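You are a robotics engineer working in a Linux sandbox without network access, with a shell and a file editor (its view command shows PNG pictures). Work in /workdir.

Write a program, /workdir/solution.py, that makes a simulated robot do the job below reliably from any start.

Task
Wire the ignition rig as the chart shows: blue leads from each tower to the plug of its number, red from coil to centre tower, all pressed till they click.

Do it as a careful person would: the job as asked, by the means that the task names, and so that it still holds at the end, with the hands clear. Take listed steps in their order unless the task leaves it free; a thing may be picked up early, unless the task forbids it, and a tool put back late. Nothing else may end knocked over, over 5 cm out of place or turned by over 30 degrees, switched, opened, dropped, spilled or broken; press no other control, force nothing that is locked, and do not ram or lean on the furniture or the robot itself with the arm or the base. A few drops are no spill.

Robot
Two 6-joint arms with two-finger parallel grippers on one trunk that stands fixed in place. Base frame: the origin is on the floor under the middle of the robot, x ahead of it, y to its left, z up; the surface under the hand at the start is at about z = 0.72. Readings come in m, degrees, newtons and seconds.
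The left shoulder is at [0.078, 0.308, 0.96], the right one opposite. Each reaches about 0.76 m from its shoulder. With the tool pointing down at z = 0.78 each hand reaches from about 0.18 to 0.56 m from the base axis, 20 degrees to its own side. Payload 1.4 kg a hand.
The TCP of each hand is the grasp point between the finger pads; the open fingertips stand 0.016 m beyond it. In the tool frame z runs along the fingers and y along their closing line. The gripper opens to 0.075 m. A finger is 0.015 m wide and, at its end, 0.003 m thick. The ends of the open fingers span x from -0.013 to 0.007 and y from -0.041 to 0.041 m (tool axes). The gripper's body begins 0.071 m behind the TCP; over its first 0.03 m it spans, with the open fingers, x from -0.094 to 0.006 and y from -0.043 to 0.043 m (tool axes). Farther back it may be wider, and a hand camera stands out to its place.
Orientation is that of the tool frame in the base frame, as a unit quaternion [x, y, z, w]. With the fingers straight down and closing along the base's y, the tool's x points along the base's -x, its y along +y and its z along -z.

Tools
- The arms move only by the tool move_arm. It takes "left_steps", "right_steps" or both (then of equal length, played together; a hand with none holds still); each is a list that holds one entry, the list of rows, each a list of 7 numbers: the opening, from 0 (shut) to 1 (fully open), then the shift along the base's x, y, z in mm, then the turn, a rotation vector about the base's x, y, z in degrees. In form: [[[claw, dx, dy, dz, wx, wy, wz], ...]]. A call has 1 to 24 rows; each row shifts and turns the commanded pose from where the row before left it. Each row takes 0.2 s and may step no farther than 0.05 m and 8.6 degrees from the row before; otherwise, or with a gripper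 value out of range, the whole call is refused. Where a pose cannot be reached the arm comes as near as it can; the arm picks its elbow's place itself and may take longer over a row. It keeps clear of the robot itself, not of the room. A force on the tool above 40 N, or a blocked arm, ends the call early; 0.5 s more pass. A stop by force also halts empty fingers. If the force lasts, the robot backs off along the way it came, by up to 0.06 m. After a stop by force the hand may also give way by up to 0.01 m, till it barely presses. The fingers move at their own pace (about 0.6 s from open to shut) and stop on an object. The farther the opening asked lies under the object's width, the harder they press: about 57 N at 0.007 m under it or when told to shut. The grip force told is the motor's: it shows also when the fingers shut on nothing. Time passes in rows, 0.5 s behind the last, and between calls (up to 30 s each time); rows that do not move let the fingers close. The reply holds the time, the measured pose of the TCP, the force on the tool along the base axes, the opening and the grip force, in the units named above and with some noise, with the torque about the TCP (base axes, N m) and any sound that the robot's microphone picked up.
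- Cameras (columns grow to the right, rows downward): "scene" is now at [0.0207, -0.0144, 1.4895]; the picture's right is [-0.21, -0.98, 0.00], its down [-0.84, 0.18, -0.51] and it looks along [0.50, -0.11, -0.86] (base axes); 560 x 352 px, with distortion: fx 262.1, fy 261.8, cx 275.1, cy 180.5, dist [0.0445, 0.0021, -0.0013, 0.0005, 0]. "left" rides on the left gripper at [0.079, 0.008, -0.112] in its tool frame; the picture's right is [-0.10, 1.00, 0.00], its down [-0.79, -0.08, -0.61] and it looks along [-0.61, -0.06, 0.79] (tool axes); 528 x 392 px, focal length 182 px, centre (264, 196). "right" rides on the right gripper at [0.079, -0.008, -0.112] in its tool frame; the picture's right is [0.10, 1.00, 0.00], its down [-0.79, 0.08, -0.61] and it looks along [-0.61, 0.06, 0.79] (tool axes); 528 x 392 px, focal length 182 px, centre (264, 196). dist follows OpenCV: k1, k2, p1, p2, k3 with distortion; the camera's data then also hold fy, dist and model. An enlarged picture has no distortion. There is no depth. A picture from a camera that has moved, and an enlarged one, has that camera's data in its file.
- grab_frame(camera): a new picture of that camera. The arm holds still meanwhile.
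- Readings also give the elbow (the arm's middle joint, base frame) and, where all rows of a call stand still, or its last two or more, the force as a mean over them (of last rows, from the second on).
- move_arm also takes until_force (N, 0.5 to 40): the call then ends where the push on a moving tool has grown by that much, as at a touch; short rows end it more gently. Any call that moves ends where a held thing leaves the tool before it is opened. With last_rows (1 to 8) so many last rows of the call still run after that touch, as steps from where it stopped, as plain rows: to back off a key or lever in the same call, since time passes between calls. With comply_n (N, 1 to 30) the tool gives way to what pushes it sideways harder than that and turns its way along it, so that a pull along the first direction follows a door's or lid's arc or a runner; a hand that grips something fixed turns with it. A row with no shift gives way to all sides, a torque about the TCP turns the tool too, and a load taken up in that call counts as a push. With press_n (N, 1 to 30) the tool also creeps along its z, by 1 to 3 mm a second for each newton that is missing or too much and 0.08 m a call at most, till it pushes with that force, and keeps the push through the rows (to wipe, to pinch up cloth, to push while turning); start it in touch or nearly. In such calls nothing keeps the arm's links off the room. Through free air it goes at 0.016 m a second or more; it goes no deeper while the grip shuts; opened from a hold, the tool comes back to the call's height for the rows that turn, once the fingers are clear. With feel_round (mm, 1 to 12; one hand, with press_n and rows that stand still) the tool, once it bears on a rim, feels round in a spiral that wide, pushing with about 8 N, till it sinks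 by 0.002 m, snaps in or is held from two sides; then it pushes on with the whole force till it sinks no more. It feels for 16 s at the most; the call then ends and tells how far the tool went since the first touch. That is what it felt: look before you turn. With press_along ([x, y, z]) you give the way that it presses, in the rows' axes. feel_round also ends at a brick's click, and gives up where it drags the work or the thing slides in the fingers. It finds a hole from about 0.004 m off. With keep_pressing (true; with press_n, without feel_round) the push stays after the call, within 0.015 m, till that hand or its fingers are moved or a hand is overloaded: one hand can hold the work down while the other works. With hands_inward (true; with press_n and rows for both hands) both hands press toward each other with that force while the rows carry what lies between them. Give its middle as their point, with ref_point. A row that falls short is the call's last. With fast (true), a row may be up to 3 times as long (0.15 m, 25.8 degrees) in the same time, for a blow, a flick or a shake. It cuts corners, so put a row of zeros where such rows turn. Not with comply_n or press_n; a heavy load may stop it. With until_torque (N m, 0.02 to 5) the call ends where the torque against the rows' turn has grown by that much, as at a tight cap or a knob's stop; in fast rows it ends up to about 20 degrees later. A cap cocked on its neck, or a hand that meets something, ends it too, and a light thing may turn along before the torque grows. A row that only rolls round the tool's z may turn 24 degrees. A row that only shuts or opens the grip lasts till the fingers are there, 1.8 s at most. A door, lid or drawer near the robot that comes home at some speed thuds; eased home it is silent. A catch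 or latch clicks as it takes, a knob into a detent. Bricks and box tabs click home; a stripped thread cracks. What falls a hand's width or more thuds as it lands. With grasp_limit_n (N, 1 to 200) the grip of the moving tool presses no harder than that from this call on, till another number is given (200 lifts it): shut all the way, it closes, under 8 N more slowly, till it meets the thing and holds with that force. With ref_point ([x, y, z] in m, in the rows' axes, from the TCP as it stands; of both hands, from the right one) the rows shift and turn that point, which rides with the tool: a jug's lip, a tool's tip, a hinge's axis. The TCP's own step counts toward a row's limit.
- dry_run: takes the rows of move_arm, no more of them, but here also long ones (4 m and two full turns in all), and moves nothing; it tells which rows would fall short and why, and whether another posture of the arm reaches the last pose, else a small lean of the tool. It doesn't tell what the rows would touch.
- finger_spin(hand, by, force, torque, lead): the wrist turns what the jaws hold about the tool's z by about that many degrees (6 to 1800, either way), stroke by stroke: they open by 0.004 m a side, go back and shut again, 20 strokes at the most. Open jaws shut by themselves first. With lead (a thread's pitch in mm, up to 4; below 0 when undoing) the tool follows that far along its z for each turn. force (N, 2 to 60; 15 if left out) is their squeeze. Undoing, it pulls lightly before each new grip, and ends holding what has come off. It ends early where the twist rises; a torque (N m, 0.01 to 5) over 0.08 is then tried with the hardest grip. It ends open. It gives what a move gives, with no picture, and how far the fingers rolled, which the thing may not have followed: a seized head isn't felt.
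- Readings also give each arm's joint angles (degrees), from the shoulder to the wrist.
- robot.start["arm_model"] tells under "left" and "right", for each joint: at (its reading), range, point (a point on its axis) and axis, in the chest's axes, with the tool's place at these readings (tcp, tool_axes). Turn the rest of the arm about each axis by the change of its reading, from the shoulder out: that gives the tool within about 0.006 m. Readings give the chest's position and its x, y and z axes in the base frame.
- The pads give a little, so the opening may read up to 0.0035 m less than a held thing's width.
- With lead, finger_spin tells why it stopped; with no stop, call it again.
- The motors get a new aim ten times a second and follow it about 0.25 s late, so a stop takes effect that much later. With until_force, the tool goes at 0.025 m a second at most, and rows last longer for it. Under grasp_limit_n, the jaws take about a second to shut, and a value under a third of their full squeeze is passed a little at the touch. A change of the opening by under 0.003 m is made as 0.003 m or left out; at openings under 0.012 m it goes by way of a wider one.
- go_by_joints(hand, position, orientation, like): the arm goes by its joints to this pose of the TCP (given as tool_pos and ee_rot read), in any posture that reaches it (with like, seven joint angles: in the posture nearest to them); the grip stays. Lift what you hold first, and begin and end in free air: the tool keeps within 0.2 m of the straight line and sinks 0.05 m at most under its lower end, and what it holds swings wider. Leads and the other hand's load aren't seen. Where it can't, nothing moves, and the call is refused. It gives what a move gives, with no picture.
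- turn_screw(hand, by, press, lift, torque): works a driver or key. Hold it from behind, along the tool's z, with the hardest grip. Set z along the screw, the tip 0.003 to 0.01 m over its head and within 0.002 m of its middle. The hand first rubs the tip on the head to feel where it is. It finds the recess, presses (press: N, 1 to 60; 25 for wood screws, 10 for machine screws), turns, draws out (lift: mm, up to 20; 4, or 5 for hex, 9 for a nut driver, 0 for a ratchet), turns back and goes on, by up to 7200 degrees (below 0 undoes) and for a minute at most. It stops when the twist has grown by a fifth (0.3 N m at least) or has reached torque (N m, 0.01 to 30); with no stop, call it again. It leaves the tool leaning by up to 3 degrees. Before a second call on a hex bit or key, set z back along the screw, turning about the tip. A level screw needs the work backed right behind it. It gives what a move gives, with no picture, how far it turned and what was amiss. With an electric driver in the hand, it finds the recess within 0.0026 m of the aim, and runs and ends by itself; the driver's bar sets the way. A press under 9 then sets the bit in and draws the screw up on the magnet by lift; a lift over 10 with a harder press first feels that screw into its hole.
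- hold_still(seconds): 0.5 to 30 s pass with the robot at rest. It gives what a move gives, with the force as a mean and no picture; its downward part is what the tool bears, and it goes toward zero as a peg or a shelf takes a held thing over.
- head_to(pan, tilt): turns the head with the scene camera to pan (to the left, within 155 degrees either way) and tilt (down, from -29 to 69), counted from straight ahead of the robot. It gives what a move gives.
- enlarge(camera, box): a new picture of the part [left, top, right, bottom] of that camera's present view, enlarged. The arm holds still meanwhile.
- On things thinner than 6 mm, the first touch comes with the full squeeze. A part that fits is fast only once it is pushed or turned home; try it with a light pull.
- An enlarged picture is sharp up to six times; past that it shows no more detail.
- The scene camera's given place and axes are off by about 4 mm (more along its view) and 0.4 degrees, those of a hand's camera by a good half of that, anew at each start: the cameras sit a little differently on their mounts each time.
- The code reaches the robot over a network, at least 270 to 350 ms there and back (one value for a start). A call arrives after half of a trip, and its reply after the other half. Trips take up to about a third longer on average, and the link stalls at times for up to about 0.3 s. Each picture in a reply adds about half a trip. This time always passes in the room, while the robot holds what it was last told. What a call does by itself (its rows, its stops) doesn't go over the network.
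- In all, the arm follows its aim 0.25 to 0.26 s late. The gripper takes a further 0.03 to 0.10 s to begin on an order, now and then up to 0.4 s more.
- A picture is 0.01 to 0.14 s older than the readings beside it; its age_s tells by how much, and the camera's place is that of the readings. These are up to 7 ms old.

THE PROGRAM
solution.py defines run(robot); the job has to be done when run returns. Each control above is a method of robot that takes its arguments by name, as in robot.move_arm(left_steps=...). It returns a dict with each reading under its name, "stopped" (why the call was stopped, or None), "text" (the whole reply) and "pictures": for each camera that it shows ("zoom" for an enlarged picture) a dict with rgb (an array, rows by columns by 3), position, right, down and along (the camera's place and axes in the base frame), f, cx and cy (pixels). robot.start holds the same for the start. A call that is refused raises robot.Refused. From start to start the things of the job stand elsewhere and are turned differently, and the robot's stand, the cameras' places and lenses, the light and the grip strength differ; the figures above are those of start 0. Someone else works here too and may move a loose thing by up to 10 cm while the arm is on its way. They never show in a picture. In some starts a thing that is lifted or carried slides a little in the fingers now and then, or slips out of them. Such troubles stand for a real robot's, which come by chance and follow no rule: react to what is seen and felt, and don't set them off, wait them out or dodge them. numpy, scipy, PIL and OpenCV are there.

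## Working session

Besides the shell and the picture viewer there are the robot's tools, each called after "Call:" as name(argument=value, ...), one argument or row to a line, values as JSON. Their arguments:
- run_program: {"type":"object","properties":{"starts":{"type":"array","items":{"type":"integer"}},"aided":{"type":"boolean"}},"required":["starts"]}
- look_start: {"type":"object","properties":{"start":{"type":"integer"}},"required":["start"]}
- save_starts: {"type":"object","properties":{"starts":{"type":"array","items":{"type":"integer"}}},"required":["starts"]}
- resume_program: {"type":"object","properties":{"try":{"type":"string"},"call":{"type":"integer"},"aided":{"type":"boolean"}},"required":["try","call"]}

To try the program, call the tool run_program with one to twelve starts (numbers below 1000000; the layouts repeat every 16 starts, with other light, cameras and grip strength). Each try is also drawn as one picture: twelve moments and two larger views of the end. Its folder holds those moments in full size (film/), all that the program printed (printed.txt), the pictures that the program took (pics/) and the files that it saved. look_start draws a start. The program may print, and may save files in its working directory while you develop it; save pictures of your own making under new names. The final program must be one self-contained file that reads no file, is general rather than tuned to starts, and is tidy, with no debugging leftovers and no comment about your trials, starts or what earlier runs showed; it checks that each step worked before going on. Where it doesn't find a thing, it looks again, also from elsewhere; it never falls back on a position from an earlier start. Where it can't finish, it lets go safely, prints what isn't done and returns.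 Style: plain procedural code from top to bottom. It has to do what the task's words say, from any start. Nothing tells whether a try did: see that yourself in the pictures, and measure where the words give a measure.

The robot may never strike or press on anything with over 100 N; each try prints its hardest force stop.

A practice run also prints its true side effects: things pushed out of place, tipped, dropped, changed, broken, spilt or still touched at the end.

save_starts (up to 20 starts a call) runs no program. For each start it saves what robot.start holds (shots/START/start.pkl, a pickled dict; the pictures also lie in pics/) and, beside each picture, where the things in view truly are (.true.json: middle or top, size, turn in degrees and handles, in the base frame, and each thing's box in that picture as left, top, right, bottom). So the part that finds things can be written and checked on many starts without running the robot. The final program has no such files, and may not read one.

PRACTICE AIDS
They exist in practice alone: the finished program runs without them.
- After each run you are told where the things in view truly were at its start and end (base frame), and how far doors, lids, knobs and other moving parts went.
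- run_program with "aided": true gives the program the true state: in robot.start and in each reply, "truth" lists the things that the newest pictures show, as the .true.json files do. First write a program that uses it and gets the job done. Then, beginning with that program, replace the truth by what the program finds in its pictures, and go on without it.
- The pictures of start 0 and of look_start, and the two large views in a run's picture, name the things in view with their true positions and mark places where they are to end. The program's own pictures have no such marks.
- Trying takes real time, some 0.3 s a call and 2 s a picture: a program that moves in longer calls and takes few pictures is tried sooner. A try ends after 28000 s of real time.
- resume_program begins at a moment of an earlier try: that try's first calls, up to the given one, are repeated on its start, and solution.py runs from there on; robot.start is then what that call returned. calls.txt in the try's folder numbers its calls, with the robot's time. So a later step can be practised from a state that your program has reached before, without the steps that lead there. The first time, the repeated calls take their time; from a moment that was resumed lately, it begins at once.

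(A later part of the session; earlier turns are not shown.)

Call:
run_program(
  starts=[84,85,86,87,88,89,90,91,92,93,94,95],
)

```text
start 84: the program ran to its end; ended at 4574 s after 2251 calls; force stops 1, the hardest at 42 N; side effects: none; picture: runs/040_start84/film.png
truly, at the start (base frame, m): blue ignition lead middle [0.286, 0.362, 0.736]; black boot middle [0.238, 0.328, 0.728], turned 99.0 degrees; black boot middle [0.324, 0.452, 0.728], turned -143.0 degrees; blue ignition lead middle [0.456, 0.395, 0.752]; black boot middle [0.347, 0.394, 0.728], turned 42.0 degrees; black boot middle [0.442, 0.382, 0.732], turned 32.0 degrees; blue ignition lead middle [0.256, 0.479, 0.727]; black boot middle [0.19, 0.334, 0.73], turned -44.0 degrees; black boot middle [0.316, 0.621, 0.735], turned -23.0 degrees; blue ignition lead middle [0.613, 0.167, 0.725]; black boot middle [0.53, 0.028, 0.729], turned 121.0 degrees; black boot middle [0.65, 0.277, 0.728], turned -23.0 degrees; blue ignition lead middle [0.581, 0.093, 0.726]; black boot middle [0.551, -0.015, 0.728], turned -168.0 degrees; black boot middle [0.617, 0.225, 0.729], turned -120.0 degrees; blue ignition lead middle [0.675, 0.017, 0.718]
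truly, at the end (base frame, m): blue ignition lead middle [0.305, 0.198, 0.798]; black boot middle [0.307, 0.285, 0.792], turned 166.0 degrees; black boot middle [0.347, 0.194, 0.828], turned 111.0 degrees; blue ignition lead middle [0.545, 0.209, 0.794]; black boot middle [0.538, 0.174, 0.793], turned -100.0 degrees; black boot middle [0.441, 0.22, 0.828], turned -72.0 degrees; blue ignition lead middle [0.471, 0.173, 0.817]; black boot middle [0.477, 0.129, 0.792], turned 17.0 degrees; black boot middle [0.387, 0.161, 0.828], turned -140.0 degrees; blue ignition lead middle [0.458, 0.183, 0.827]; black boot middle [0.37, 0.24, 0.829], turned -58.0 degrees; black boot middle [0.432, 0.07, 0.792], turned -79.0 degrees; blue ignition lead middle [0.427, 0.244, 0.832]; black boot middle [0.365, 0.339, 0.793], turned -152.0 degrees; black boot middle [0.43, 0.176, 0.828], turned -104.0 degrees; blue ignition lead middle [0.378, 0.228, 0.842]
plugged 14 time 4573 calls 2251

start 85: the program ran to its end; ended at 5601 s after 2734 calls; force stops 2, the hardest at 40 N; side effects: blue lead a on the floor; blue lead b on the floor; picture: runs/040_start85/film.png
truly, at the start (base frame, m): blue ignition lead middle [0.487, 0.116, 0.731]; black boot middle [0.4, 0.11, 0.731], turned -59.0 degrees; black boot middle [0.563, 0.138, 0.727], turned -66.0 degrees; blue ignition lead middle [0.442, 0.215, 0.738]; black boot middle [0.399, 0.155, 0.728], turned 167.0 degrees; black boot middle [0.55, 0.188, 0.728], turned 103.0 degrees; blue ignition lead middle [0.552, 0.24, 0.724]; black boot middle [0.384, 0.237, 0.728], turned -38.0 degrees; black boot middle [0.686, 0.276, 0.727], turned -101.0 degrees; blue ignition lead middle [0.601, -0.274, 0.725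]; black boot middle [0.592, -0.146, 0.728], turned -18.0 degrees; black boot middle [0.612, -0.396, 0.728], turned 173.0 degrees; blue ignition lead middle [0.485, -0.301, 0.731]; black boot middle [0.39, -0.261, 0.73], turned 135.0 degrees; black boot middle [0.632, -0.307, 0.746], turned 92.0 degrees; blue ignition lead middle [0.454, -0.296, 0.731]
truly, at the end (base frame, m): blue ignition lead middle [0.363, -0.155, 0.82]; black boot middle [0.39, -0.11, 0.828], turned -169.0 degrees; black boot middle [0.421, -0.196, 0.792], turned 40.0 degrees; blue ignition lead middle [0.381, 0.051, 0.807]; black boot middle [0.429, 0.044, 0.792], turned -37.0 degrees; black boot middle [0.385, -0.055, 0.828], turned 36.0 degrees; blue ignition lead middle [0.469, -0.541, 0.004]; black boot middle [0.519, -0.692, 0.008], turned 32.0 degrees; blue ignition lead middle [0.448, -0.115, 0.83]; black boot middle [0.356, -0.203, 0.793], turned -96.0 degrees; black boot middle [0.431, -0.039, 0.829], turned -78.0 degrees; blue ignition lead middle [0.417, -0.022, 0.834]; black boot middle [0.462, -0.054, 0.828], turned -5.0 degrees; black boot middle [0.352, 0.032, 0.793], turned -158.0 degrees; blue ignition lead middle [0.557, -0.169, 0.818]; black boot middle [0.466, -0.108, 0.828], turned -133.0 degrees
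plugged 12 time 5601 calls 2734

start 86: the program ran to its end; ended at 3065 s after 1624 calls; force stops 1, the hardest at 42 N; side effects: none; picture: runs/040_start86/film.png
truly, at the start (base frame, m): blue ignition lead middle [0.558, 0.054, 0.73]; black boot middle [0.455, 0.026, 0.728], turned 131.0 degrees; black boot middle [0.602, 0.051, 0.728], turned 89.0 degrees; blue ignition lead middle [0.64, 0.103, 0.739]; black boot middle [0.486, 0.076, 0.732], turned -65.0 degrees; black boot middle [0.758, 0.175, 0.73], turned 123.0 degrees; blue ignition lead middle [0.585, 0.104, 0.735]; black boot middle [0.451, 0.101, 0.728], turned 90.0 degrees; black boot middle [0.728, 0.09, 0.729], turned 14.0 degrees; blue ignition lead middle [0.539, -0.439, 0.742]; black boot middle [0.484, -0.443, 0.727], turned -142.0 degrees; black boot middle [0.604, -0.384, 0.727], turned -38.0 degrees; blue ignition lead middle [0.626, -0.376, 0.739]; black boot middle [0.466, -0.393, 0.728], turned -28.0 degrees; black boot middle [0.734, -0.384, 0.728], turned 56.0 degrees; blue ignition lead middle [0.649, -0.441, 0.732]
truly, at the end (base frame, m): blue ignition lead middle [0.448, -0.092, 0.795]; black boot middle [0.511, -0.154, 0.828], turned 3.0 degrees; black boot middle [0.407, -0.062, 0.792], turned -90.0 degrees; blue ignition lead middle [0.395, -0.11, 0.78]; black boot middle [0.469, -0.066, 0.793], turned 127.0 degrees; black boot middle [0.434, -0.156, 0.828], turned 40.0 degrees; blue ignition lead middle [0.494, -0.266, 0.813]; black boot middle [0.437, -0.21, 0.828], turned 165.0 degrees; black boot middle [0.481, -0.3, 0.793], turned -68.0 degrees; blue ignition lead middle [0.411, -0.21, 0.83]; black boot middle [0.471, -0.135, 0.828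], turned 40.0 degrees; black boot middle [0.395, -0.297, 0.792], turned 53.0 degrees; blue ignition lead middle [0.588, -0.278, 0.817]; black boot middle [0.518, -0.204, 0.829], turned -95.0 degrees; black boot middle [0.556, -0.305, 0.793], turned -116.0 degrees; blue ignition lead middle [0.545, -0.134, 0.855]
plugged 14 time 3064 calls 1624

start 87: the program ran to its end; ended at 4432 s after 2149 calls; force stops 1, the hardest at 46 N; side effects: none; picture: runs/040_start87/film.png
truly, at the start (base frame, m): blue ignition lead middle [0.576, 0.05, 0.737]; black boot middle [0.46, 0.062, 0.728], turned 83.0 degrees; black boot middle [0.615, 0.093, 0.727], turned -31.0 degrees; blue ignition lead middle [0.625, 0.091, 0.736]; black boot middle [0.462, 0.102, 0.728], turned -63.0 degrees; black boot middle [0.736, 0.104, 0.73], turned 161.0 degrees; blue ignition lead middle [0.614, 0.15, 0.744]; black boot middle [0.453, 0.158, 0.74], turned -82.0 degrees; black boot middle [0.724, 0.173, 0.73], turned 100.0 degrees; blue ignition lead middle [0.56, -0.311, 0.725]; black boot middle [0.441, -0.352, 0.728], turned 100.0 degrees; black boot middle [0.702, -0.269, 0.728], turned -129.0 degrees; blue ignition lead middle [0.441, -0.382, 0.748]; black boot middle [0.293, -0.322, 0.72], turned 121.0 degrees; black boot middle [0.549, -0.442, 0.737], turned 114.0 degrees; blue ignition lead middle [0.616, -0.386, 0.736]
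truly, at the end (base frame, m): blue ignition lead middle [0.483, 0.016, 0.82]; black boot middle [0.404, -0.006, 0.792], turned -33.0 degrees; black boot middle [0.512, -0.104, 0.828], turned -3.0 degrees; blue ignition lead middle [0.437, -0.031, 0.819]; black boot middle [0.433, -0.106, 0.828], turned 48.0 degrees; black boot middle [0.479, -0.017, 0.792], turned -141.0 degrees; blue ignition lead middle [0.544, -0.134, 0.828]; black boot middle [0.515, -0.147, 0.828], turned -31.0 degrees; black boot middle [0.549, -0.245, 0.792], turned 8.0 degrees; blue ignition lead middle [0.544, -0.098, 0.823]; black boot middle [0.479, -0.18, 0.828], turned -144.0 degrees; black boot middle [0.556, -0.01, 0.793], turned -70.0 degrees; blue ignition lead middle [0.435, -0.17, 0.817]; black boot middle [0.471, -0.246, 0.793], turned 37.0 degrees; black boot middle [0.437, -0.16, 0.828], turned 165.0 degrees; blue ignition lead middle [0.458, -0.168, 0.846]
plugged 14 time 4431 calls 2149

start 88: the program ran to its end; ended at 3868 s after 1960 calls; force stops 0; side effects: none; picture: runs/040_start88/film.png
truly, at the start (base frame, m): blue ignition lead middle [0.477, 0.15, 0.736]; black boot middle [0.399, 0.115, 0.728], turned 168.0 degrees; black boot middle [0.557, 0.152, 0.728], turned 57.0 degrees; blue ignition lead middle [0.573, 0.189, 0.736]; black boot middle [0.413, 0.162, 0.728], turned 11.0 degrees; black boot middle [0.686, 0.164, 0.728], turned -145.0 degrees; blue ignition lead middle [0.535, 0.196, 0.738]; black boot middle [0.396, 0.157, 0.736], turned 4.0 degrees; black boot middle [0.663, 0.24, 0.73], turned 116.0 degrees; blue ignition lead middle [0.541, -0.295, 0.75]; black boot middle [0.454, -0.351, 0.728], turned -16.0 degrees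; black boot middle [0.556, -0.273, 0.727], turned 12.0 degrees; blue ignition lead middle [0.554, -0.308, 0.736]; black boot middle [0.439, -0.302, 0.731], turned 114.0 degrees; black boot middle [0.695, -0.321, 0.735], turned 38.0 degrees; blue ignition lead middle [0.495, -0.38, 0.723]
truly, at the end (base frame, m): blue ignition lead middle [0.479, -0.082, 0.826]; black boot middle [0.427, -0.13, 0.828], turned -162.0 degrees; black boot middle [0.503, 0.032, 0.793], turned -153.0 degrees; blue ignition lead middle [0.333, -0.007, 0.82]; black boot middle [0.419, 0.041, 0.792], turned 61.0 degrees; black boot middle [0.382, -0.065, 0.828], turned 121.0 degrees; blue ignition lead middle [0.468, 0.008, 0.807]; black boot middle [0.353, 0.044, 0.792], turned -29.0 degrees; black boot middle [0.468, -0.059, 0.829], turned -73.0 degrees; blue ignition lead middle [0.525, -0.188, 0.797]; black boot middle [0.503, -0.208, 0.792], turned -155.0 degrees; black boot middle [0.462, -0.11, 0.828], turned -172.0 degrees; blue ignition lead middle [0.416, -0.19, 0.796]; black boot middle [0.422, -0.196, 0.792], turned 28.0 degrees; black boot middle [0.387, -0.11, 0.828], turned 169.0 degrees; blue ignition lead middle [0.415, -0.102, 0.833]
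plugged 14 time 3867 calls 1960

start 89: the program ran to its end; ended at 4275 s after 2245 calls; force stops 5, the hardest at 47 N; side effects: none; picture: runs/040_start89/film.png
truly, at the start (base frame, m): blue ignition lead middle [0.554, 0.066, 0.746]; black boot middle [0.548, 0.212, 0.736], turned -166.0 degrees; black boot middle [0.587, 0.04, 0.733], turned -79.0 degrees; blue ignition lead middle [0.574, 0.177, 0.733]; black boot middle [0.414, 0.201, 0.727], turned -69.0 degrees; black boot middle [0.689, 0.203, 0.728], turned 109.0 degrees; blue ignition lead middle [0.488, 0.25, 0.727]; black boot middle [0.383, 0.286, 0.728], turned 121.0 degrees; black boot middle [0.561, 0.276, 0.728], turned 44.0 degrees; blue ignition lead middle [0.509, -0.249, 0.754]; black boot middle [0.398, -0.249, 0.728], turned 51.0 degrees; black boot middle [0.553, -0.234, 0.728], turned -123.0 degrees; blue ignition lead middle [0.469, -0.254, 0.735]; black boot middle [0.388, -0.293, 0.728], turned 133.0 degrees; black boot middle [0.595, -0.194, 0.728], turned 153.0 degrees; blue ignition lead middle [0.591, -0.265, 0.736]
truly, at the end (base frame, m): blue ignition lead middle [0.501, -0.145, 0.818]; black boot middle [0.468, -0.054, 0.828], turned -101.0 degrees; black boot middle [0.505, -0.157, 0.792], turned -139.0 degrees; blue ignition lead middle [0.386, -0.098, 0.841]; black boot middle [0.383, -0.057, 0.829], turned 129.0 degrees; black boot middle [0.419, -0.15, 0.793], turned 69.0 degrees; blue ignition lead middle [0.398, 0.098, 0.795]; black boot middle [0.425, 0.095, 0.792], turned -1.0 degrees; black boot middle [0.387, -0.004, 0.829], turned 14.0 degrees; blue ignition lead middle [0.511, -0.04, 0.84]; black boot middle [0.428, -0.08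, 0.828], turned -149.0 degrees; black boot middle [0.504, 0.083, 0.793], turned -141.0 degrees; blue ignition lead middle [0.454, -0.059, 0.841]; black boot middle [0.431, 0.013, 0.829], turned -63.0 degrees; black boot middle [0.357, -0.15, 0.792], turned -71.0 degrees; blue ignition lead middle [0.419, 0.025, 0.837]
plugged 14 time 4274 calls 2245

start 90: the program ran to its end; ended at 4910 s after 2595 calls; force stops 0; side effects: none; picture: runs/040_start90/film.png
truly, at the start (base frame, m): blue ignition lead middle [0.32, -0.003, 0.752]; black boot middle [0.249, -0.127, 0.735], turned -156.0 degrees; black boot middle [0.381, 0.104, 0.728], turned -37.0 degrees; blue ignition lead middle [0.505, 0.118, 0.738]; black boot middle [0.358, 0.11, 0.728], turned -155.0 degrees; black boot middle [0.629, 0.096, 0.728], turned -149.0 degrees; blue ignition lead middle [0.457, -0.029, 0.754]; black boot middle [0.37, 0.051, 0.735], turned -142.0 degrees; black boot middle [0.566, -0.105, 0.728], turned -133.0 degrees; blue ignition lead middle [0.535, -0.311, 0.741]; black boot middle [0.493, -0.417, 0.728], turned 149.0 degrees; black boot middle [0.586, -0.18, 0.729], turned 103.0 degrees; blue ignition lead middle [0.492, -0.342, 0.743]; black boot middle [0.373, -0.406, 0.736], turned -104.0 degrees; black boot middle [0.606, -0.252, 0.728], turned -106.0 degrees; blue ignition lead middle [0.499, -0.355, 0.743]
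truly, at the end (base frame, m): blue ignition lead middle [0.364, -0.048, 0.798]; black boot middle [0.37, -0.017, 0.792], turned 132.0 degrees; black boot middle [0.337, -0.104, 0.828], turned 15.0 degrees; blue ignition lead middle [0.49, -0.206, 0.805]; black boot middle [0.418, -0.153, 0.828], turned -92.0 degrees; black boot middle [0.456, -0.254, 0.793], turned -110.0 degrees; blue ignition lead middle [0.389, -0.224, 0.79]; black boot middle [0.338, -0.16, 0.828], turned 178.0 degrees; black boot middle [0.376, -0.259, 0.792], turned -174.0 degrees; blue ignition lead middle [0.388, 0.0, 0.792]; black boot middle [0.41, -0.104, 0.829], turned 13.0 degrees; black boot middle [0.305, -0.007, 0.792], turned -45.0 degrees; blue ignition lead middle [0.367, -0.151, 0.822]; black boot middle [0.381, -0.087, 0.829], turned -59.0 degrees; black boot middle [0.307, -0.253, 0.792], turned -95.0 degrees; blue ignition lead middle [0.46, -0.074, 0.843]
plugged 14 time 4910 calls 2595

start 91: the program ran to its end; ended at 4813 s after 2788 calls; force stops 9, the hardest at 50 N; side effects: none; picture: runs/040_start91/film.png
truly, at the start (base frame, m): blue ignition lead middle [0.692, -0.141, 0.726]; black boot middle [0.672, -0.261, 0.733], turned 16.0 degrees; black boot middle [0.615, -0.067, 0.729], turned -163.0 degrees; blue ignition lead middle [0.467, 0.172, 0.733]; black boot middle [0.375, 0.209, 0.729], turned -105.0 degrees; black boot middle [0.559, 0.173, 0.728], turned -99.0 degrees; blue ignition lead middle [0.589, 0.181, 0.743]; black boot middle [0.427, 0.164, 0.74], turned -75.0 degrees; black boot middle [0.711, 0.223, 0.729], turned 86.0 degrees; blue ignition lead middle [0.439, -0.334, 0.747]; black boot middle [0.43, -0.34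, 0.727], turned -177.0 degrees; blue ignition lead middle [0.305, -0.222, 0.755]; black boot middle [0.287, -0.236, 0.728], turned 67.0 degrees; black boot middle [0.393, -0.249, 0.738], turned 126.0 degrees; blue ignition lead middle [0.55, -0.382, 0.725]; black boot middle [0.417, -0.403, 0.728], turned 67.0 degrees
truly, at the end (base frame, m): blue ignition lead middle [0.496, -0.084, 0.84]; black boot middle [0.431, -0.125, 0.829], turned -96.0 degrees; black boot middle [0.497, 0.032, 0.792], turned 156.0 degrees; blue ignition lead middle [0.402, -0.012, 0.833]; black boot middle [0.458, -0.055, 0.828], turned 33.0 degrees; black boot middle [0.356, 0.041, 0.793], turned -71.0 degrees; blue ignition lead middle [0.335, 0.028, 0.797]; black boot middle [0.384, -0.056, 0.828], turned 43.0 degrees; black boot middle [0.418, 0.038, 0.792], turned 90.0 degrees; blue ignition lead middle [0.406, -0.132, 0.824]; black boot middle [0.429, -0.045, 0.83], turned -143.0 degrees; black boot middle [0.357, -0.203, 0.792], turned -94.0 degrees; blue ignition lead middle [0.521, -0.167, 0.834]; black boot middle [0.468, -0.104, 0.828], turned -96.0 degrees; black boot middle [0.506, -0.205, 0.792], turned -119.0 degrees; blue ignition lead middle [0.434, -0.193, 0.794]
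plugged 14 time 4813 calls 2788

start 92: the program ran to its end; ended at 3439 s after 1799 calls; force stops 4, the hardest at 46 N; side effects: none; picture: runs/040_start92/film.png
truly, at the start (base frame, m): blue ignition lead middle [0.437, -0.049, 0.736]; black boot middle [0.279, -0.036, 0.731], turned 101.0 degrees; black boot middle [0.6, -0.038, 0.73], turned 83.0 degrees; blue ignition lead middle [0.569, -0.081, 0.765]; black boot middle [0.579, 0.042, 0.736], turned -14.0 degrees; black boot middle [0.634, -0.125, 0.728], turned -9.0 degrees; blue ignition lead middle [0.571, 0.231, 0.728]; black boot middle [0.413, 0.2, 0.728], turned 12.0 degrees; blue ignition lead middle [0.499, -0.3, 0.749]; black boot middle [0.451, -0.252, 0.73], turned -89.0 degrees; black boot middle [0.49, -0.395, 0.729], turned -91.0 degrees; blue ignition lead middle [0.554, -0.342, 0.734]; black boot middle [0.438, -0.404, 0.729], turned -124.0 degrees; black boot middle [0.688, -0.376, 0.729], turned -14.0 degrees; blue ignition lead middle [0.555, -0.379, 0.73]; black boot middle [0.414, -0.331, 0.728], turned -30.0 degrees
truly, at the end (base frame, m): blue ignition lead middle [0.339, 0.017, 0.805]; black boot middle [0.383, -0.058, 0.828], turned 61.0 degrees; black boot middle [0.42, 0.033, 0.792], turned 135.0 degrees; blue ignition lead middle [0.5, -0.128, 0.866]; black boot middle [0.467, -0.108, 0.829], turned -133.0 degrees; black boot middle [0.502, -0.195, 0.792], turned -17.0 degrees; blue ignition lead middle [0.42, 0.015, 0.794]; black boot middle [0.462, -0.054, 0.828], turned -7.0 degrees; black boot middle [0.353, 0.044, 0.792], turned -29.0 degrees; blue ignition lead middle [0.451, -0.209, 0.854]; black boot middle [0.391, -0.109,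 0.828], turned -160.0 degrees; black boot middle [0.428, -0.209, 0.792], turned -156.0 degrees; blue ignition lead middle [0.483, -0.063, 0.85]; black boot middle [0.431, -0.126, 0.828], turned -108.0 degrees; black boot middle [0.505, 0.033, 0.792], turned -137.0 degrees; blue ignition lead middle [0.432, -0.104, 0.848]
plugged 14 time 3438 calls 1799

start 93: the program ran to its end; ended at 3761 s after 1881 calls; force stops 1, the hardest at 47 N; side effects: none; picture: runs/040_start93/film.png
truly, at the start (base frame, m): blue ignition lead middle [0.27, 0.013, 0.739]; black boot middle [0.284, -0.043, 0.727], turned 162.0 degrees; black boot middle [0.377, 0.111, 0.738], turned 150.0 degrees; blue ignition lead middle [0.507, 0.117, 0.731]; black boot middle [0.403, 0.059, 0.728], turned -175.0 degrees; black boot middle [0.562, 0.138, 0.729], turned 51.0 degrees; blue ignition lead middle [0.578, 0.131, 0.737]; black boot middle [0.413, 0.141, 0.728], turned 125.0 degrees; black boot middle [0.69, 0.146, 0.728], turned -44.0 degrees; blue ignition lead middle [0.493, -0.317, 0.726]; black boot middle [0.433, -0.385, 0.728], turned 97.0 degrees; black boot middle [0.578, -0.37, 0.728], turned -128.0 degrees; blue ignition lead middle [0.355, -0.248, 0.763]; black boot middle [0.279, -0.129, 0.74], turned 29.0 degrees; black boot middle [0.348, -0.366, 0.736], turned -29.0 degrees; blue ignition lead middle [0.419, -0.407, 0.725]
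truly, at the end (base frame, m): blue ignition lead middle [0.321, -0.051, 0.815]; black boot middle [0.382, -0.109, 0.829], turned 74.0 degrees; black boot middle [0.418, -0.014, 0.793], turned 110.0 degrees; blue ignition lead middle [0.434, -0.176, 0.822]; black boot middle [0.431, -0.089, 0.829], turned -82.0 degrees; black boot middle [0.357, -0.253, 0.792], turned -103.0 degrees; blue ignition lead middle [0.407, -0.054, 0.781]; black boot middle [0.462, -0.104, 0.828], turned -9.0 degrees; black boot middle [0.347, -0.018, 0.792], turned 154.0 degrees; blue ignition lead middle [0.547, -0.218, 0.843]; black boot middle [0.468, -0.154, 0.828], turned -97.0 degrees; black boot middle [0.505, -0.257, 0.792], turned -139.0 degrees; blue ignition lead middle [0.414, -0.187, 0.848]; black boot middle [0.431, -0.248, 0.792], turned -53.0 degrees; black boot middle [0.387, -0.16, 0.829], turned 167.0 degrees; blue ignition lead middle [0.468, -0.079, 0.845]
plugged 14 time 3760 calls 1881

start 94: the program ran to its end; ended at 3108 s after 1620 calls; force stops 2, the hardest at 51 N; side effects: none; picture: runs/040_start94/film.png
truly, at the start (base frame, m): blue ignition lead middle [0.46, 0.132, 0.726]; black boot middle [0.364, 0.116, 0.728], turned 126.0 degrees; black boot middle [0.514, 0.146, 0.728], turned -14.0 degrees; blue ignition lead middle [0.505, 0.169, 0.74]; black boot middle [0.459, 0.083, 0.734], turned 168.0 degrees; black boot middle [0.562, 0.099, 0.745], turned 41.0 degrees; blue ignition lead middle [0.593, 0.04, 0.731]; black boot middle [0.548, 0.044, 0.729], turned -109.0 degrees; black boot middle [0.578, -0.05, 0.728], turned 131.0 degrees; blue ignition lead middle [0.386, -0.396, 0.724]; black boot middle [0.52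, -0.406, 0.728], turned -131.0 degrees; black boot middle [0.297, -0.342, 0.741], turned 34.0 degrees; blue ignition lead middle [0.567, -0.273, 0.749]; black boot middle [0.495, -0.25, 0.73], turned -91.0 degrees; black boot middle [0.657, -0.393, 0.729], turned -53.0 degrees; blue ignition lead middle [0.506, -0.285, 0.737]
truly, at the end (base frame, m): blue ignition lead middle [0.312, 0.029, 0.813]; black boot middle [0.369, 0.034, 0.792], turned 126.0 degrees; black boot middle [0.337, -0.054, 0.828], turned 15.0 degrees; blue ignition lead middle [0.411, 0.042, 0.804]; black boot middle [0.305, 0.043, 0.792], turned -47.0 degrees; black boot middle [0.412, -0.054, 0.829], turned -5.0 degrees; blue ignition lead middle [0.347, -0.19, 0.793]; black boot middle [0.336, -0.11, 0.828], turned 161.0 degrees; black boot middle [0.374, -0.209, 0.792], turned 175.0 degrees; blue ignition lead middle [0.361, -0.092, 0.82]; black boot middle [0.381, -0.038, 0.829], turned -73.0 degrees; black boot middle [0.306, -0.199, 0.792], turned -64.0 degrees; blue ignition lead middle [0.434, -0.164, 0.822]; black boot middle [0.455, -0.198, 0.792], turned -47.0 degrees; black boot middle [0.415, -0.109, 0.828], turned -147.0 degrees; blue ignition lead middle [0.459, -0.036, 0.844]
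plugged 14 time 3107 calls 1620

start 95: the program ran to its end; ended at 3629 s after 1863 calls; force stops 1, the hardest at 40 N; side effects: none; picture: runs/040_start95/film.png
truly, at the start (base frame, m): blue ignition lead middle [0.517, 0.076, 0.746]; black boot middle [0.405, 0.088, 0.729], turned 171.0 degrees; black boot middle [0.583, 0.037, 0.73], turned 34.0 degrees; blue ignition lead middle [0.663, 0.126, 0.742]; black boot middle [0.513, 0.085, 0.732], turned 105.0 degrees; black boot middle [0.719, 0.183, 0.727], turned -43.0 degrees; blue ignition lead middle [0.535, 0.234, 0.724]; black boot middle [0.404, 0.203, 0.728], turned 90.0 degrees; black boot middle [0.682, 0.204, 0.727], turned 79.0 degrees; blue ignition lead middle [0.299, -0.248, 0.742]; black boot middle [0.294, -0.126, 0.732], turned -157.0 degrees; black boot middle [0.356, -0.353, 0.738], turned -160.0 degrees; blue ignition lead middle [0.543, -0.286, 0.735]; black boot middle [0.419, -0.314, 0.728], turned 93.0 degrees; black boot middle [0.665, -0.251, 0.73], turned 74.0 degrees; blue ignition lead middle [0.498, -0.38, 0.73]
truly, at the end (base frame, m): blue ignition lead middle [0.379, -0.186, 0.798]; black boot middle [0.387, -0.11, 0.828], turned 166.0 degrees; black boot middle [0.422, -0.196, 0.792], turned 26.0 degrees; blue ignition lead middle [0.393, 0.04, 0.811]; black boot middle [0.43, 0.043, 0.793], turned -45.0 degrees; black boot middle [0.382, -0.058, 0.828], turned 64.0 degrees; blue ignition lead middle [0.465, -0.067, 0.846]; black boot middle [0.425, -0.131, 0.828], turned -179.0 degrees; black boot middle [0.505, 0.034, 0.792], turned -129.0 degrees; blue ignition lead middle [0.469, -0.162, 0.815]; black boot middle [0.466, -0.108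, 0.828], turned -144.0 degrees; black boot middle [0.499, -0.195, 0.792], turned 14.0 degrees; blue ignition lead middle [0.385, -0.008, 0.822]; black boot middle [0.465, -0.055, 0.828], turned -31.0 degrees; black boot middle [0.348, 0.032, 0.793], turned 165.0 degrees; blue ignition lead middle [0.415, -0.117, 0.837]
plugged 14 time 3628 calls 1863
```

```bash
cd /workdir; df -h . | tail -1; ls; wc -l src/*.py; cat lg.sh lg3.sh mk.sh
```

```text
/dev/vda        252G   32G   50G  40% /
ba0.py
ba1.pkl
ba1.py
ba2.pkl
ba2.py
ba3.py
ba4.py
chk.py
col0.py
dev.py
ed.py
ed32.py
ed32b.py
ed33.py
ed34.py
ed35.py
ed36.py
ed37.py
ed38.py
ed39.py
ed40.py
ed41.py
ed42.py
edit1.py
edit2.py
edit3.py
edit4.py
edit5.py
edit6.py
edit7.py
edit8.py
lg.sh
lg2.sh
lg3.sh
lg4.sh
lib.py
mk.sh
mont.py
ortho.py
pics
rig0.npy
runs
shots
solution.py
solution_033.py
src
src_020
src_023
src_026
src_029
src_030
src_031
src_032
src_033
src_034
src_035
src_036
src_038
src_039
src_040
start0
t1.py
t10.py
t100.py
t101.py
t102.py
t103.py
t104.py
t105.py
t106.py
t107.py
t108.py
t109.py
t11.py
t110.py
t111.py
t112.py
t113.py
t114.py
t115.py
t116.py
t12.py
t120.py
t121.py
t122.py
t123.py
t124.py
t125.py
t126.py
t127.py
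t128.py
t129.py
t13.py
t130.py
t131.py
t132.py
t133.py
t134.py
t14.py
t15.py
t16.py
t17.py
t18.py
t19.py
t2.py
t20.py
t21.py
t22.py
t23.py
t24.py
t25.py
t26.py
t27.py
t28.py
t29.py
t3.py
t30.py
t31.py
t32.py
t33.py
t34.py
t35.py
t36.py
t37.py
t38.py
t39.py
t4.py
t40.py
t41.py
t42.py
t43.py
t44.py
t45.py
t46.py
t47.py
t48.py
t49.py
t49_0136.pkl
t49_2457.pkl
t49a.txt
t49b.txt
t5.py
t50.py
t51.py
t52.py
t53.py
t54.py
t55.py
t56.py
t57.py
t58.py
t59.py
t6.pkl
t6.py
t60.py
t61.py
t62.py
t63.py
t64.py
t65.py
t65a.txt
t65b.txt
t66.py
t67.py
t68.py
t69.py
t7.py
t70.py
t71.py
t72.py
t73.py
t74.py
t75.py
t76.py
t77.py
t78.py
t79.py
t8.py
t80.py
t81.py
t82.py
t83.py
t84.py
t85.pkl
t85.py
t86.py
t87.py
t88.py
t89.pkl
t89.py
t9.py
t90.pkl
t90.py
t91.py
t92.py
t93.py
t94.py
t95.py
t96.py
t97.py
t98.py
t99.py
tip0.py
tm.py
v
    80 src/base.py
    65 src/dev_tail.py
    15 src/e1.py
    19 src/e10.py
    33 src/e11.py
    11 src/e12.py
    21 src/e13.py
     2 src/e14.py
    28 src/e15.py
    22 src/e16.py
    82 src/e17.py
    18 src/e18.py
     7 src/e19.py
    31 src/e2.py
    12 src/e20.py
    13 src/e21.py
    22 src/e3.py
    35 src/e4.py
    33 src/e5.py
    15 src/e6.py
    22 src/e7.py
    51 src/e8.py
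    39 src/e9.py
   291 src/p1_head.py
   304 src/p2_cam.py
   280 src/p3_move.py
   241 src/p4_see.py
   230 src/p5_trace.py
   219 src/p6_pick.py
   150 src/p7_plan.py
   501 src/p8_air.py
   342 src/p9_seat.py
   123 src/p9_swing.py
   159 src/p9_tail.py
   218 src/p9_wire.py
  3734 total
#!/bin/bash
D='   boot |checkpoint|   follow|   grip|heard|first touch'
grep -v -E "${3:-$D}" /workdir/runs/$1_start$2/log.txt | sed -E 's/ cpu[0-9]*\]/]/; s/ +/ /g; s/np.float64\(([^)]*)\)/\1/g; s/stopped in row [0-9]+ \([a-z]+ hand\)//; s/; the commanded pose.*//' | tr -d "'" | cut -c1-130
#!/bin/bash
r=$1; shift
for s in "$@"; do echo -n "== $s:"; ./lg.sh $r $s | grep -E 'take cost|\] seat|ENTER|eased|regrip|take (None|tang|lost|no)|closed|JOB|\] pick|lay down|STOP|retrace|EMPTY|pop|lost|CRASH|leant|thud|caught|gone|\] press|TIME' | sed -E 's/^\[([0-9]+) ([0-9]+)s\] (JOB|pick|seat [lr]|STOP|take tang|take no|regrip|CRASH|lost)/ @\1 \3/; s/^\[([0-9]+) ([0-9]+)s\]//; s/left/L/g; s/right/R/g; s/take cost /t/; s/ *eased (.).*/e\1/; s/seat failed (.)[a-z]* (.).*/FAIL\1\2/; s/\{the (.)[a-z]* ([a-z ]*) leant on something, up to ([0-9]+).*/lean\1\3/; s/: the force on the tool changed.*/ touch/; s/ False \[[^]]*\]//; s/ True \[[^]]*\]/g/; s/False/F/g; s/True/T/g; s/ *eased (.).*/e\1/; s/\.0([,}])/\1/g; s/\. / /g; s/take None/OK/; s/closed 0.0(09|10|11).*//; s/ENTER /E/; s/JOB \(\(?(tower|coil) ?(.).*/JOB\2/; s/pick \[[^]]*\]/pick/; s/: the force on the tool passed its limit at//; s/ \(the read.*//; s/, blue//; s/lay down.*/lay/; s/press [a-z]+ [0-9a-z]* ?([0-9.]+)$/p\1/; s/ cost / /; s/\{L: ([-0-9]+), R: ([-0-9]+)\}/\1,\2/; s/\[ ?([-0-9]+) [^]]*\.\]$/l\1/; s/seated \[.*/u/; s/tower /T/; s/plug /P/; s/seat ([LR]) /\1/' | tr -d '\n'; echo; done
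#!/bin/bash
cd /workdir; cat "$@" > solution.py
```

```bash
cd /workdir; ./lg.sh 040 85 | grep -n -i -E "thud|come away|clings|tangled|CRASH|give up|leant|refused|make room|lost|lay_down|laid" | head -80
```

```text
327:[987 1946s] come away left
328:[998 1975s] clings 4 []
414:[1251 2450s] come away left
416:[1263 2492s] clings 4 []
425:[1312 2622s] come away left
427:[1325 2670s] clings 4 []
552:[1709 3434s] come away right
560:[1715 3462s] clings 1 [0. 0. 0. 0. 0. 0. 0. 0. 0. 0. 0. 0. 0. 0. 0. 0. 0. 0. 0. 0. 0. 0. 0. 0. 0. 0. 0. 0. 0. 0. 0. 0. 0. 0. 0. 0.
648:[1995 4042s] take lost
649:[1995 4042s] come away left
650:[2007 4078s] clings 4 []
678:[2217 4512s] take lost
679:[2217 4512s] come away left
680:[2229 4541s] clings 4 []
695:[2325 4739s] take lost
696:[2325 4739s] come away left
697:[2337 4770s] clings 4 []
```

```bash
cd /workdir; ./lg3.sh 040 85; echo; ls runs/040_start85 | head -30; ls runs/040_start85/film
```

```text
== 85: @61 pick R blue 0.4 [ 0.09 -0.27 0.73] @71 JOB1 t4.2  OK @107 regrip L F 1.8 [-80 2 -0.] [-30 30.] [-0.6 -0.7 0.3] closed 0.0061  @140 regripped [-29 -32 10.] 0.0102 t3.6g t2.1  OK @184 RP1 -50,0 2.7 l-52 ETeF p0.7 @224 LT1 -50,0 1.7 l-29 ET @237 STOP  40 NeT @262 pick L blue -0.3 [0.07 0.21 0.74] @271 JOB2 t0.3  OK t8.8 t4.0  OK @352 RP2 -140,130 5.3 l0 ETeF p0.3 @393 regrip L T 1.3 [ 51 -22 -16.] [-20 20.] [-0.8 0 -0.6] closed 0.0061  @427 regripped [ 0 -22 3.] 0.009 @429 LT2 -80,130 4.8 l0 ETeF p0.6 @495 pick L blue 2.0 [0.05 0.33 0.76] @503 JOB5 t4.9 t1.9  OK t2.9g t2.6  OK @589 LP5 60,100 3.2 l58 ETeF ETeT @669 RT5 60,100 1.8 l30 ETeF p0.7 @732 pick R blue 1.0 [ 0.07 -0.29 0.73] @744 JOB6 t1.7  OK t11.2 t9.4 tinf t9.9 t12.5 t9.3 t8.1   OK @890 RT6 -20,20 1.6 l-24 ETeF p0.4 @930 LP6 -20,20 1.4 l22 EF FAILTF @950 LP6 70,20 3.4 l26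 EF FAILTF @968 LP6 -20,20 7.3 l32 EF FAILTF @1010 JOB6 u u u  t0.2  OK @1072 LP6 -100,90 4.7 l-21 ETeF p0.6 @1140 RT6 -100,90 1.5 l2 ETeF p0.2 @1197 STOP  touch @1221 pick L red 3.1 [0.02 0.34 0.73] @1233 JOB, lay @1287 pick L red -1.2 [-0.04 0.17 0.82] @1296 JOB, lay @1338 pick L red -0.8 [0 0.16 0.81] @1350 JOB, tinf t0.9  OK t0.4  OK @1422 Lcoil 30,40 2.2 l40 EF FAILTF @1486 Lcoil 70,20 5.4 l45 ETeF p.3 @1537 Rcentre T70,20 1.8 l38 ETeT @1587 pick L blue 0.0 [0.11 0.33 0.73] @1600 JOB3 tinf t5.3  OK @1642 regrip R F 3.3 [-178 -2 -10.] [-30 10.] [-0.9 -0.4 -0.2] closed 0.0 @1662 regripped [179 -4 7.] 0.0102 @1662 regrip R F 2.9 [179 -4 7.] [-30 20.] [-0.9 -0.4 -0.2] closed 0.0 @1683 regripped [-179 4 -2.] 0.0102 @1683 regrip R F 2.6 [-179 4 -2.] [-30 10.] [-0.9 -0.4 -0.2] closed 0.0 @1705 regripped [177 -3 5.] 0.0102 lay @1727 pick R blue -0.7 [ 0.16 -0.2 0.73] @1738 JOB3 t0.7  OK t4.7 t3.1  OK @1818 RP3 10,-10 2.9 l-66 ETeF p0.8 @1856 LT3 10,-10 1.0 l39 ETeF p0.6 @1913 STOP  40 N @1983 pick L blue 14.5 [-0.02 0.18 0.79] @1992 JOB4 @1993 STOP  touch retrace 25 111 retrace 2 111 take lost @2075 pick L blue 18.1 [0.01 0.16 0.83] @2086 pick missed @2120 JOB None @2203 pick L blue 23.0 [-0.03 0.08 0.82] @2214 JOB4 @2215 STOP  touch retrace 13 97 retrace 2 97 take lost @2311 pick L blue 27.9 [-0.02 0.09 0.85] @2322 JOB4 @2323 STOP  touch retrace 10 68 retrace 3 68 take lost @2444 JOB None @2550 JOB None @2653 JOB None TIME

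calls.txt
ck_0071.pkl
ck_0107.pkl
ck_0140.pkl
ck_0182.pkl
ck_0223.pkl
ck_0242.pkl
ck_0271.pkl
ck_0307.pkl
ck_0350.pkl
ck_0393.pkl
ck_0427.pkl
ck_0475.pkl
ck_0503.pkl
ck_0547.pkl
ck_0587.pkl
ck_0668.pkl
ck_0700.pkl
ck_0744.pkl
ck_0783.pkl
ck_0888.pkl
ck_0929.pkl
ck_0949.pkl
ck_0967.pkl
ck_0987.pkl
ck_1010.pkl
ck_1042.pkl
ck_1071.pkl
ck_1139.pkl
ck_1176.pkl
00_0s.png
01_110s.png
02_242s.png
03_596s.png
04_912s.png
05_1399s.png
06_1919s.png
07_2766s.png
08_3241s.png
09_3984s.png
10_4652s.png
11_5601s.png
```

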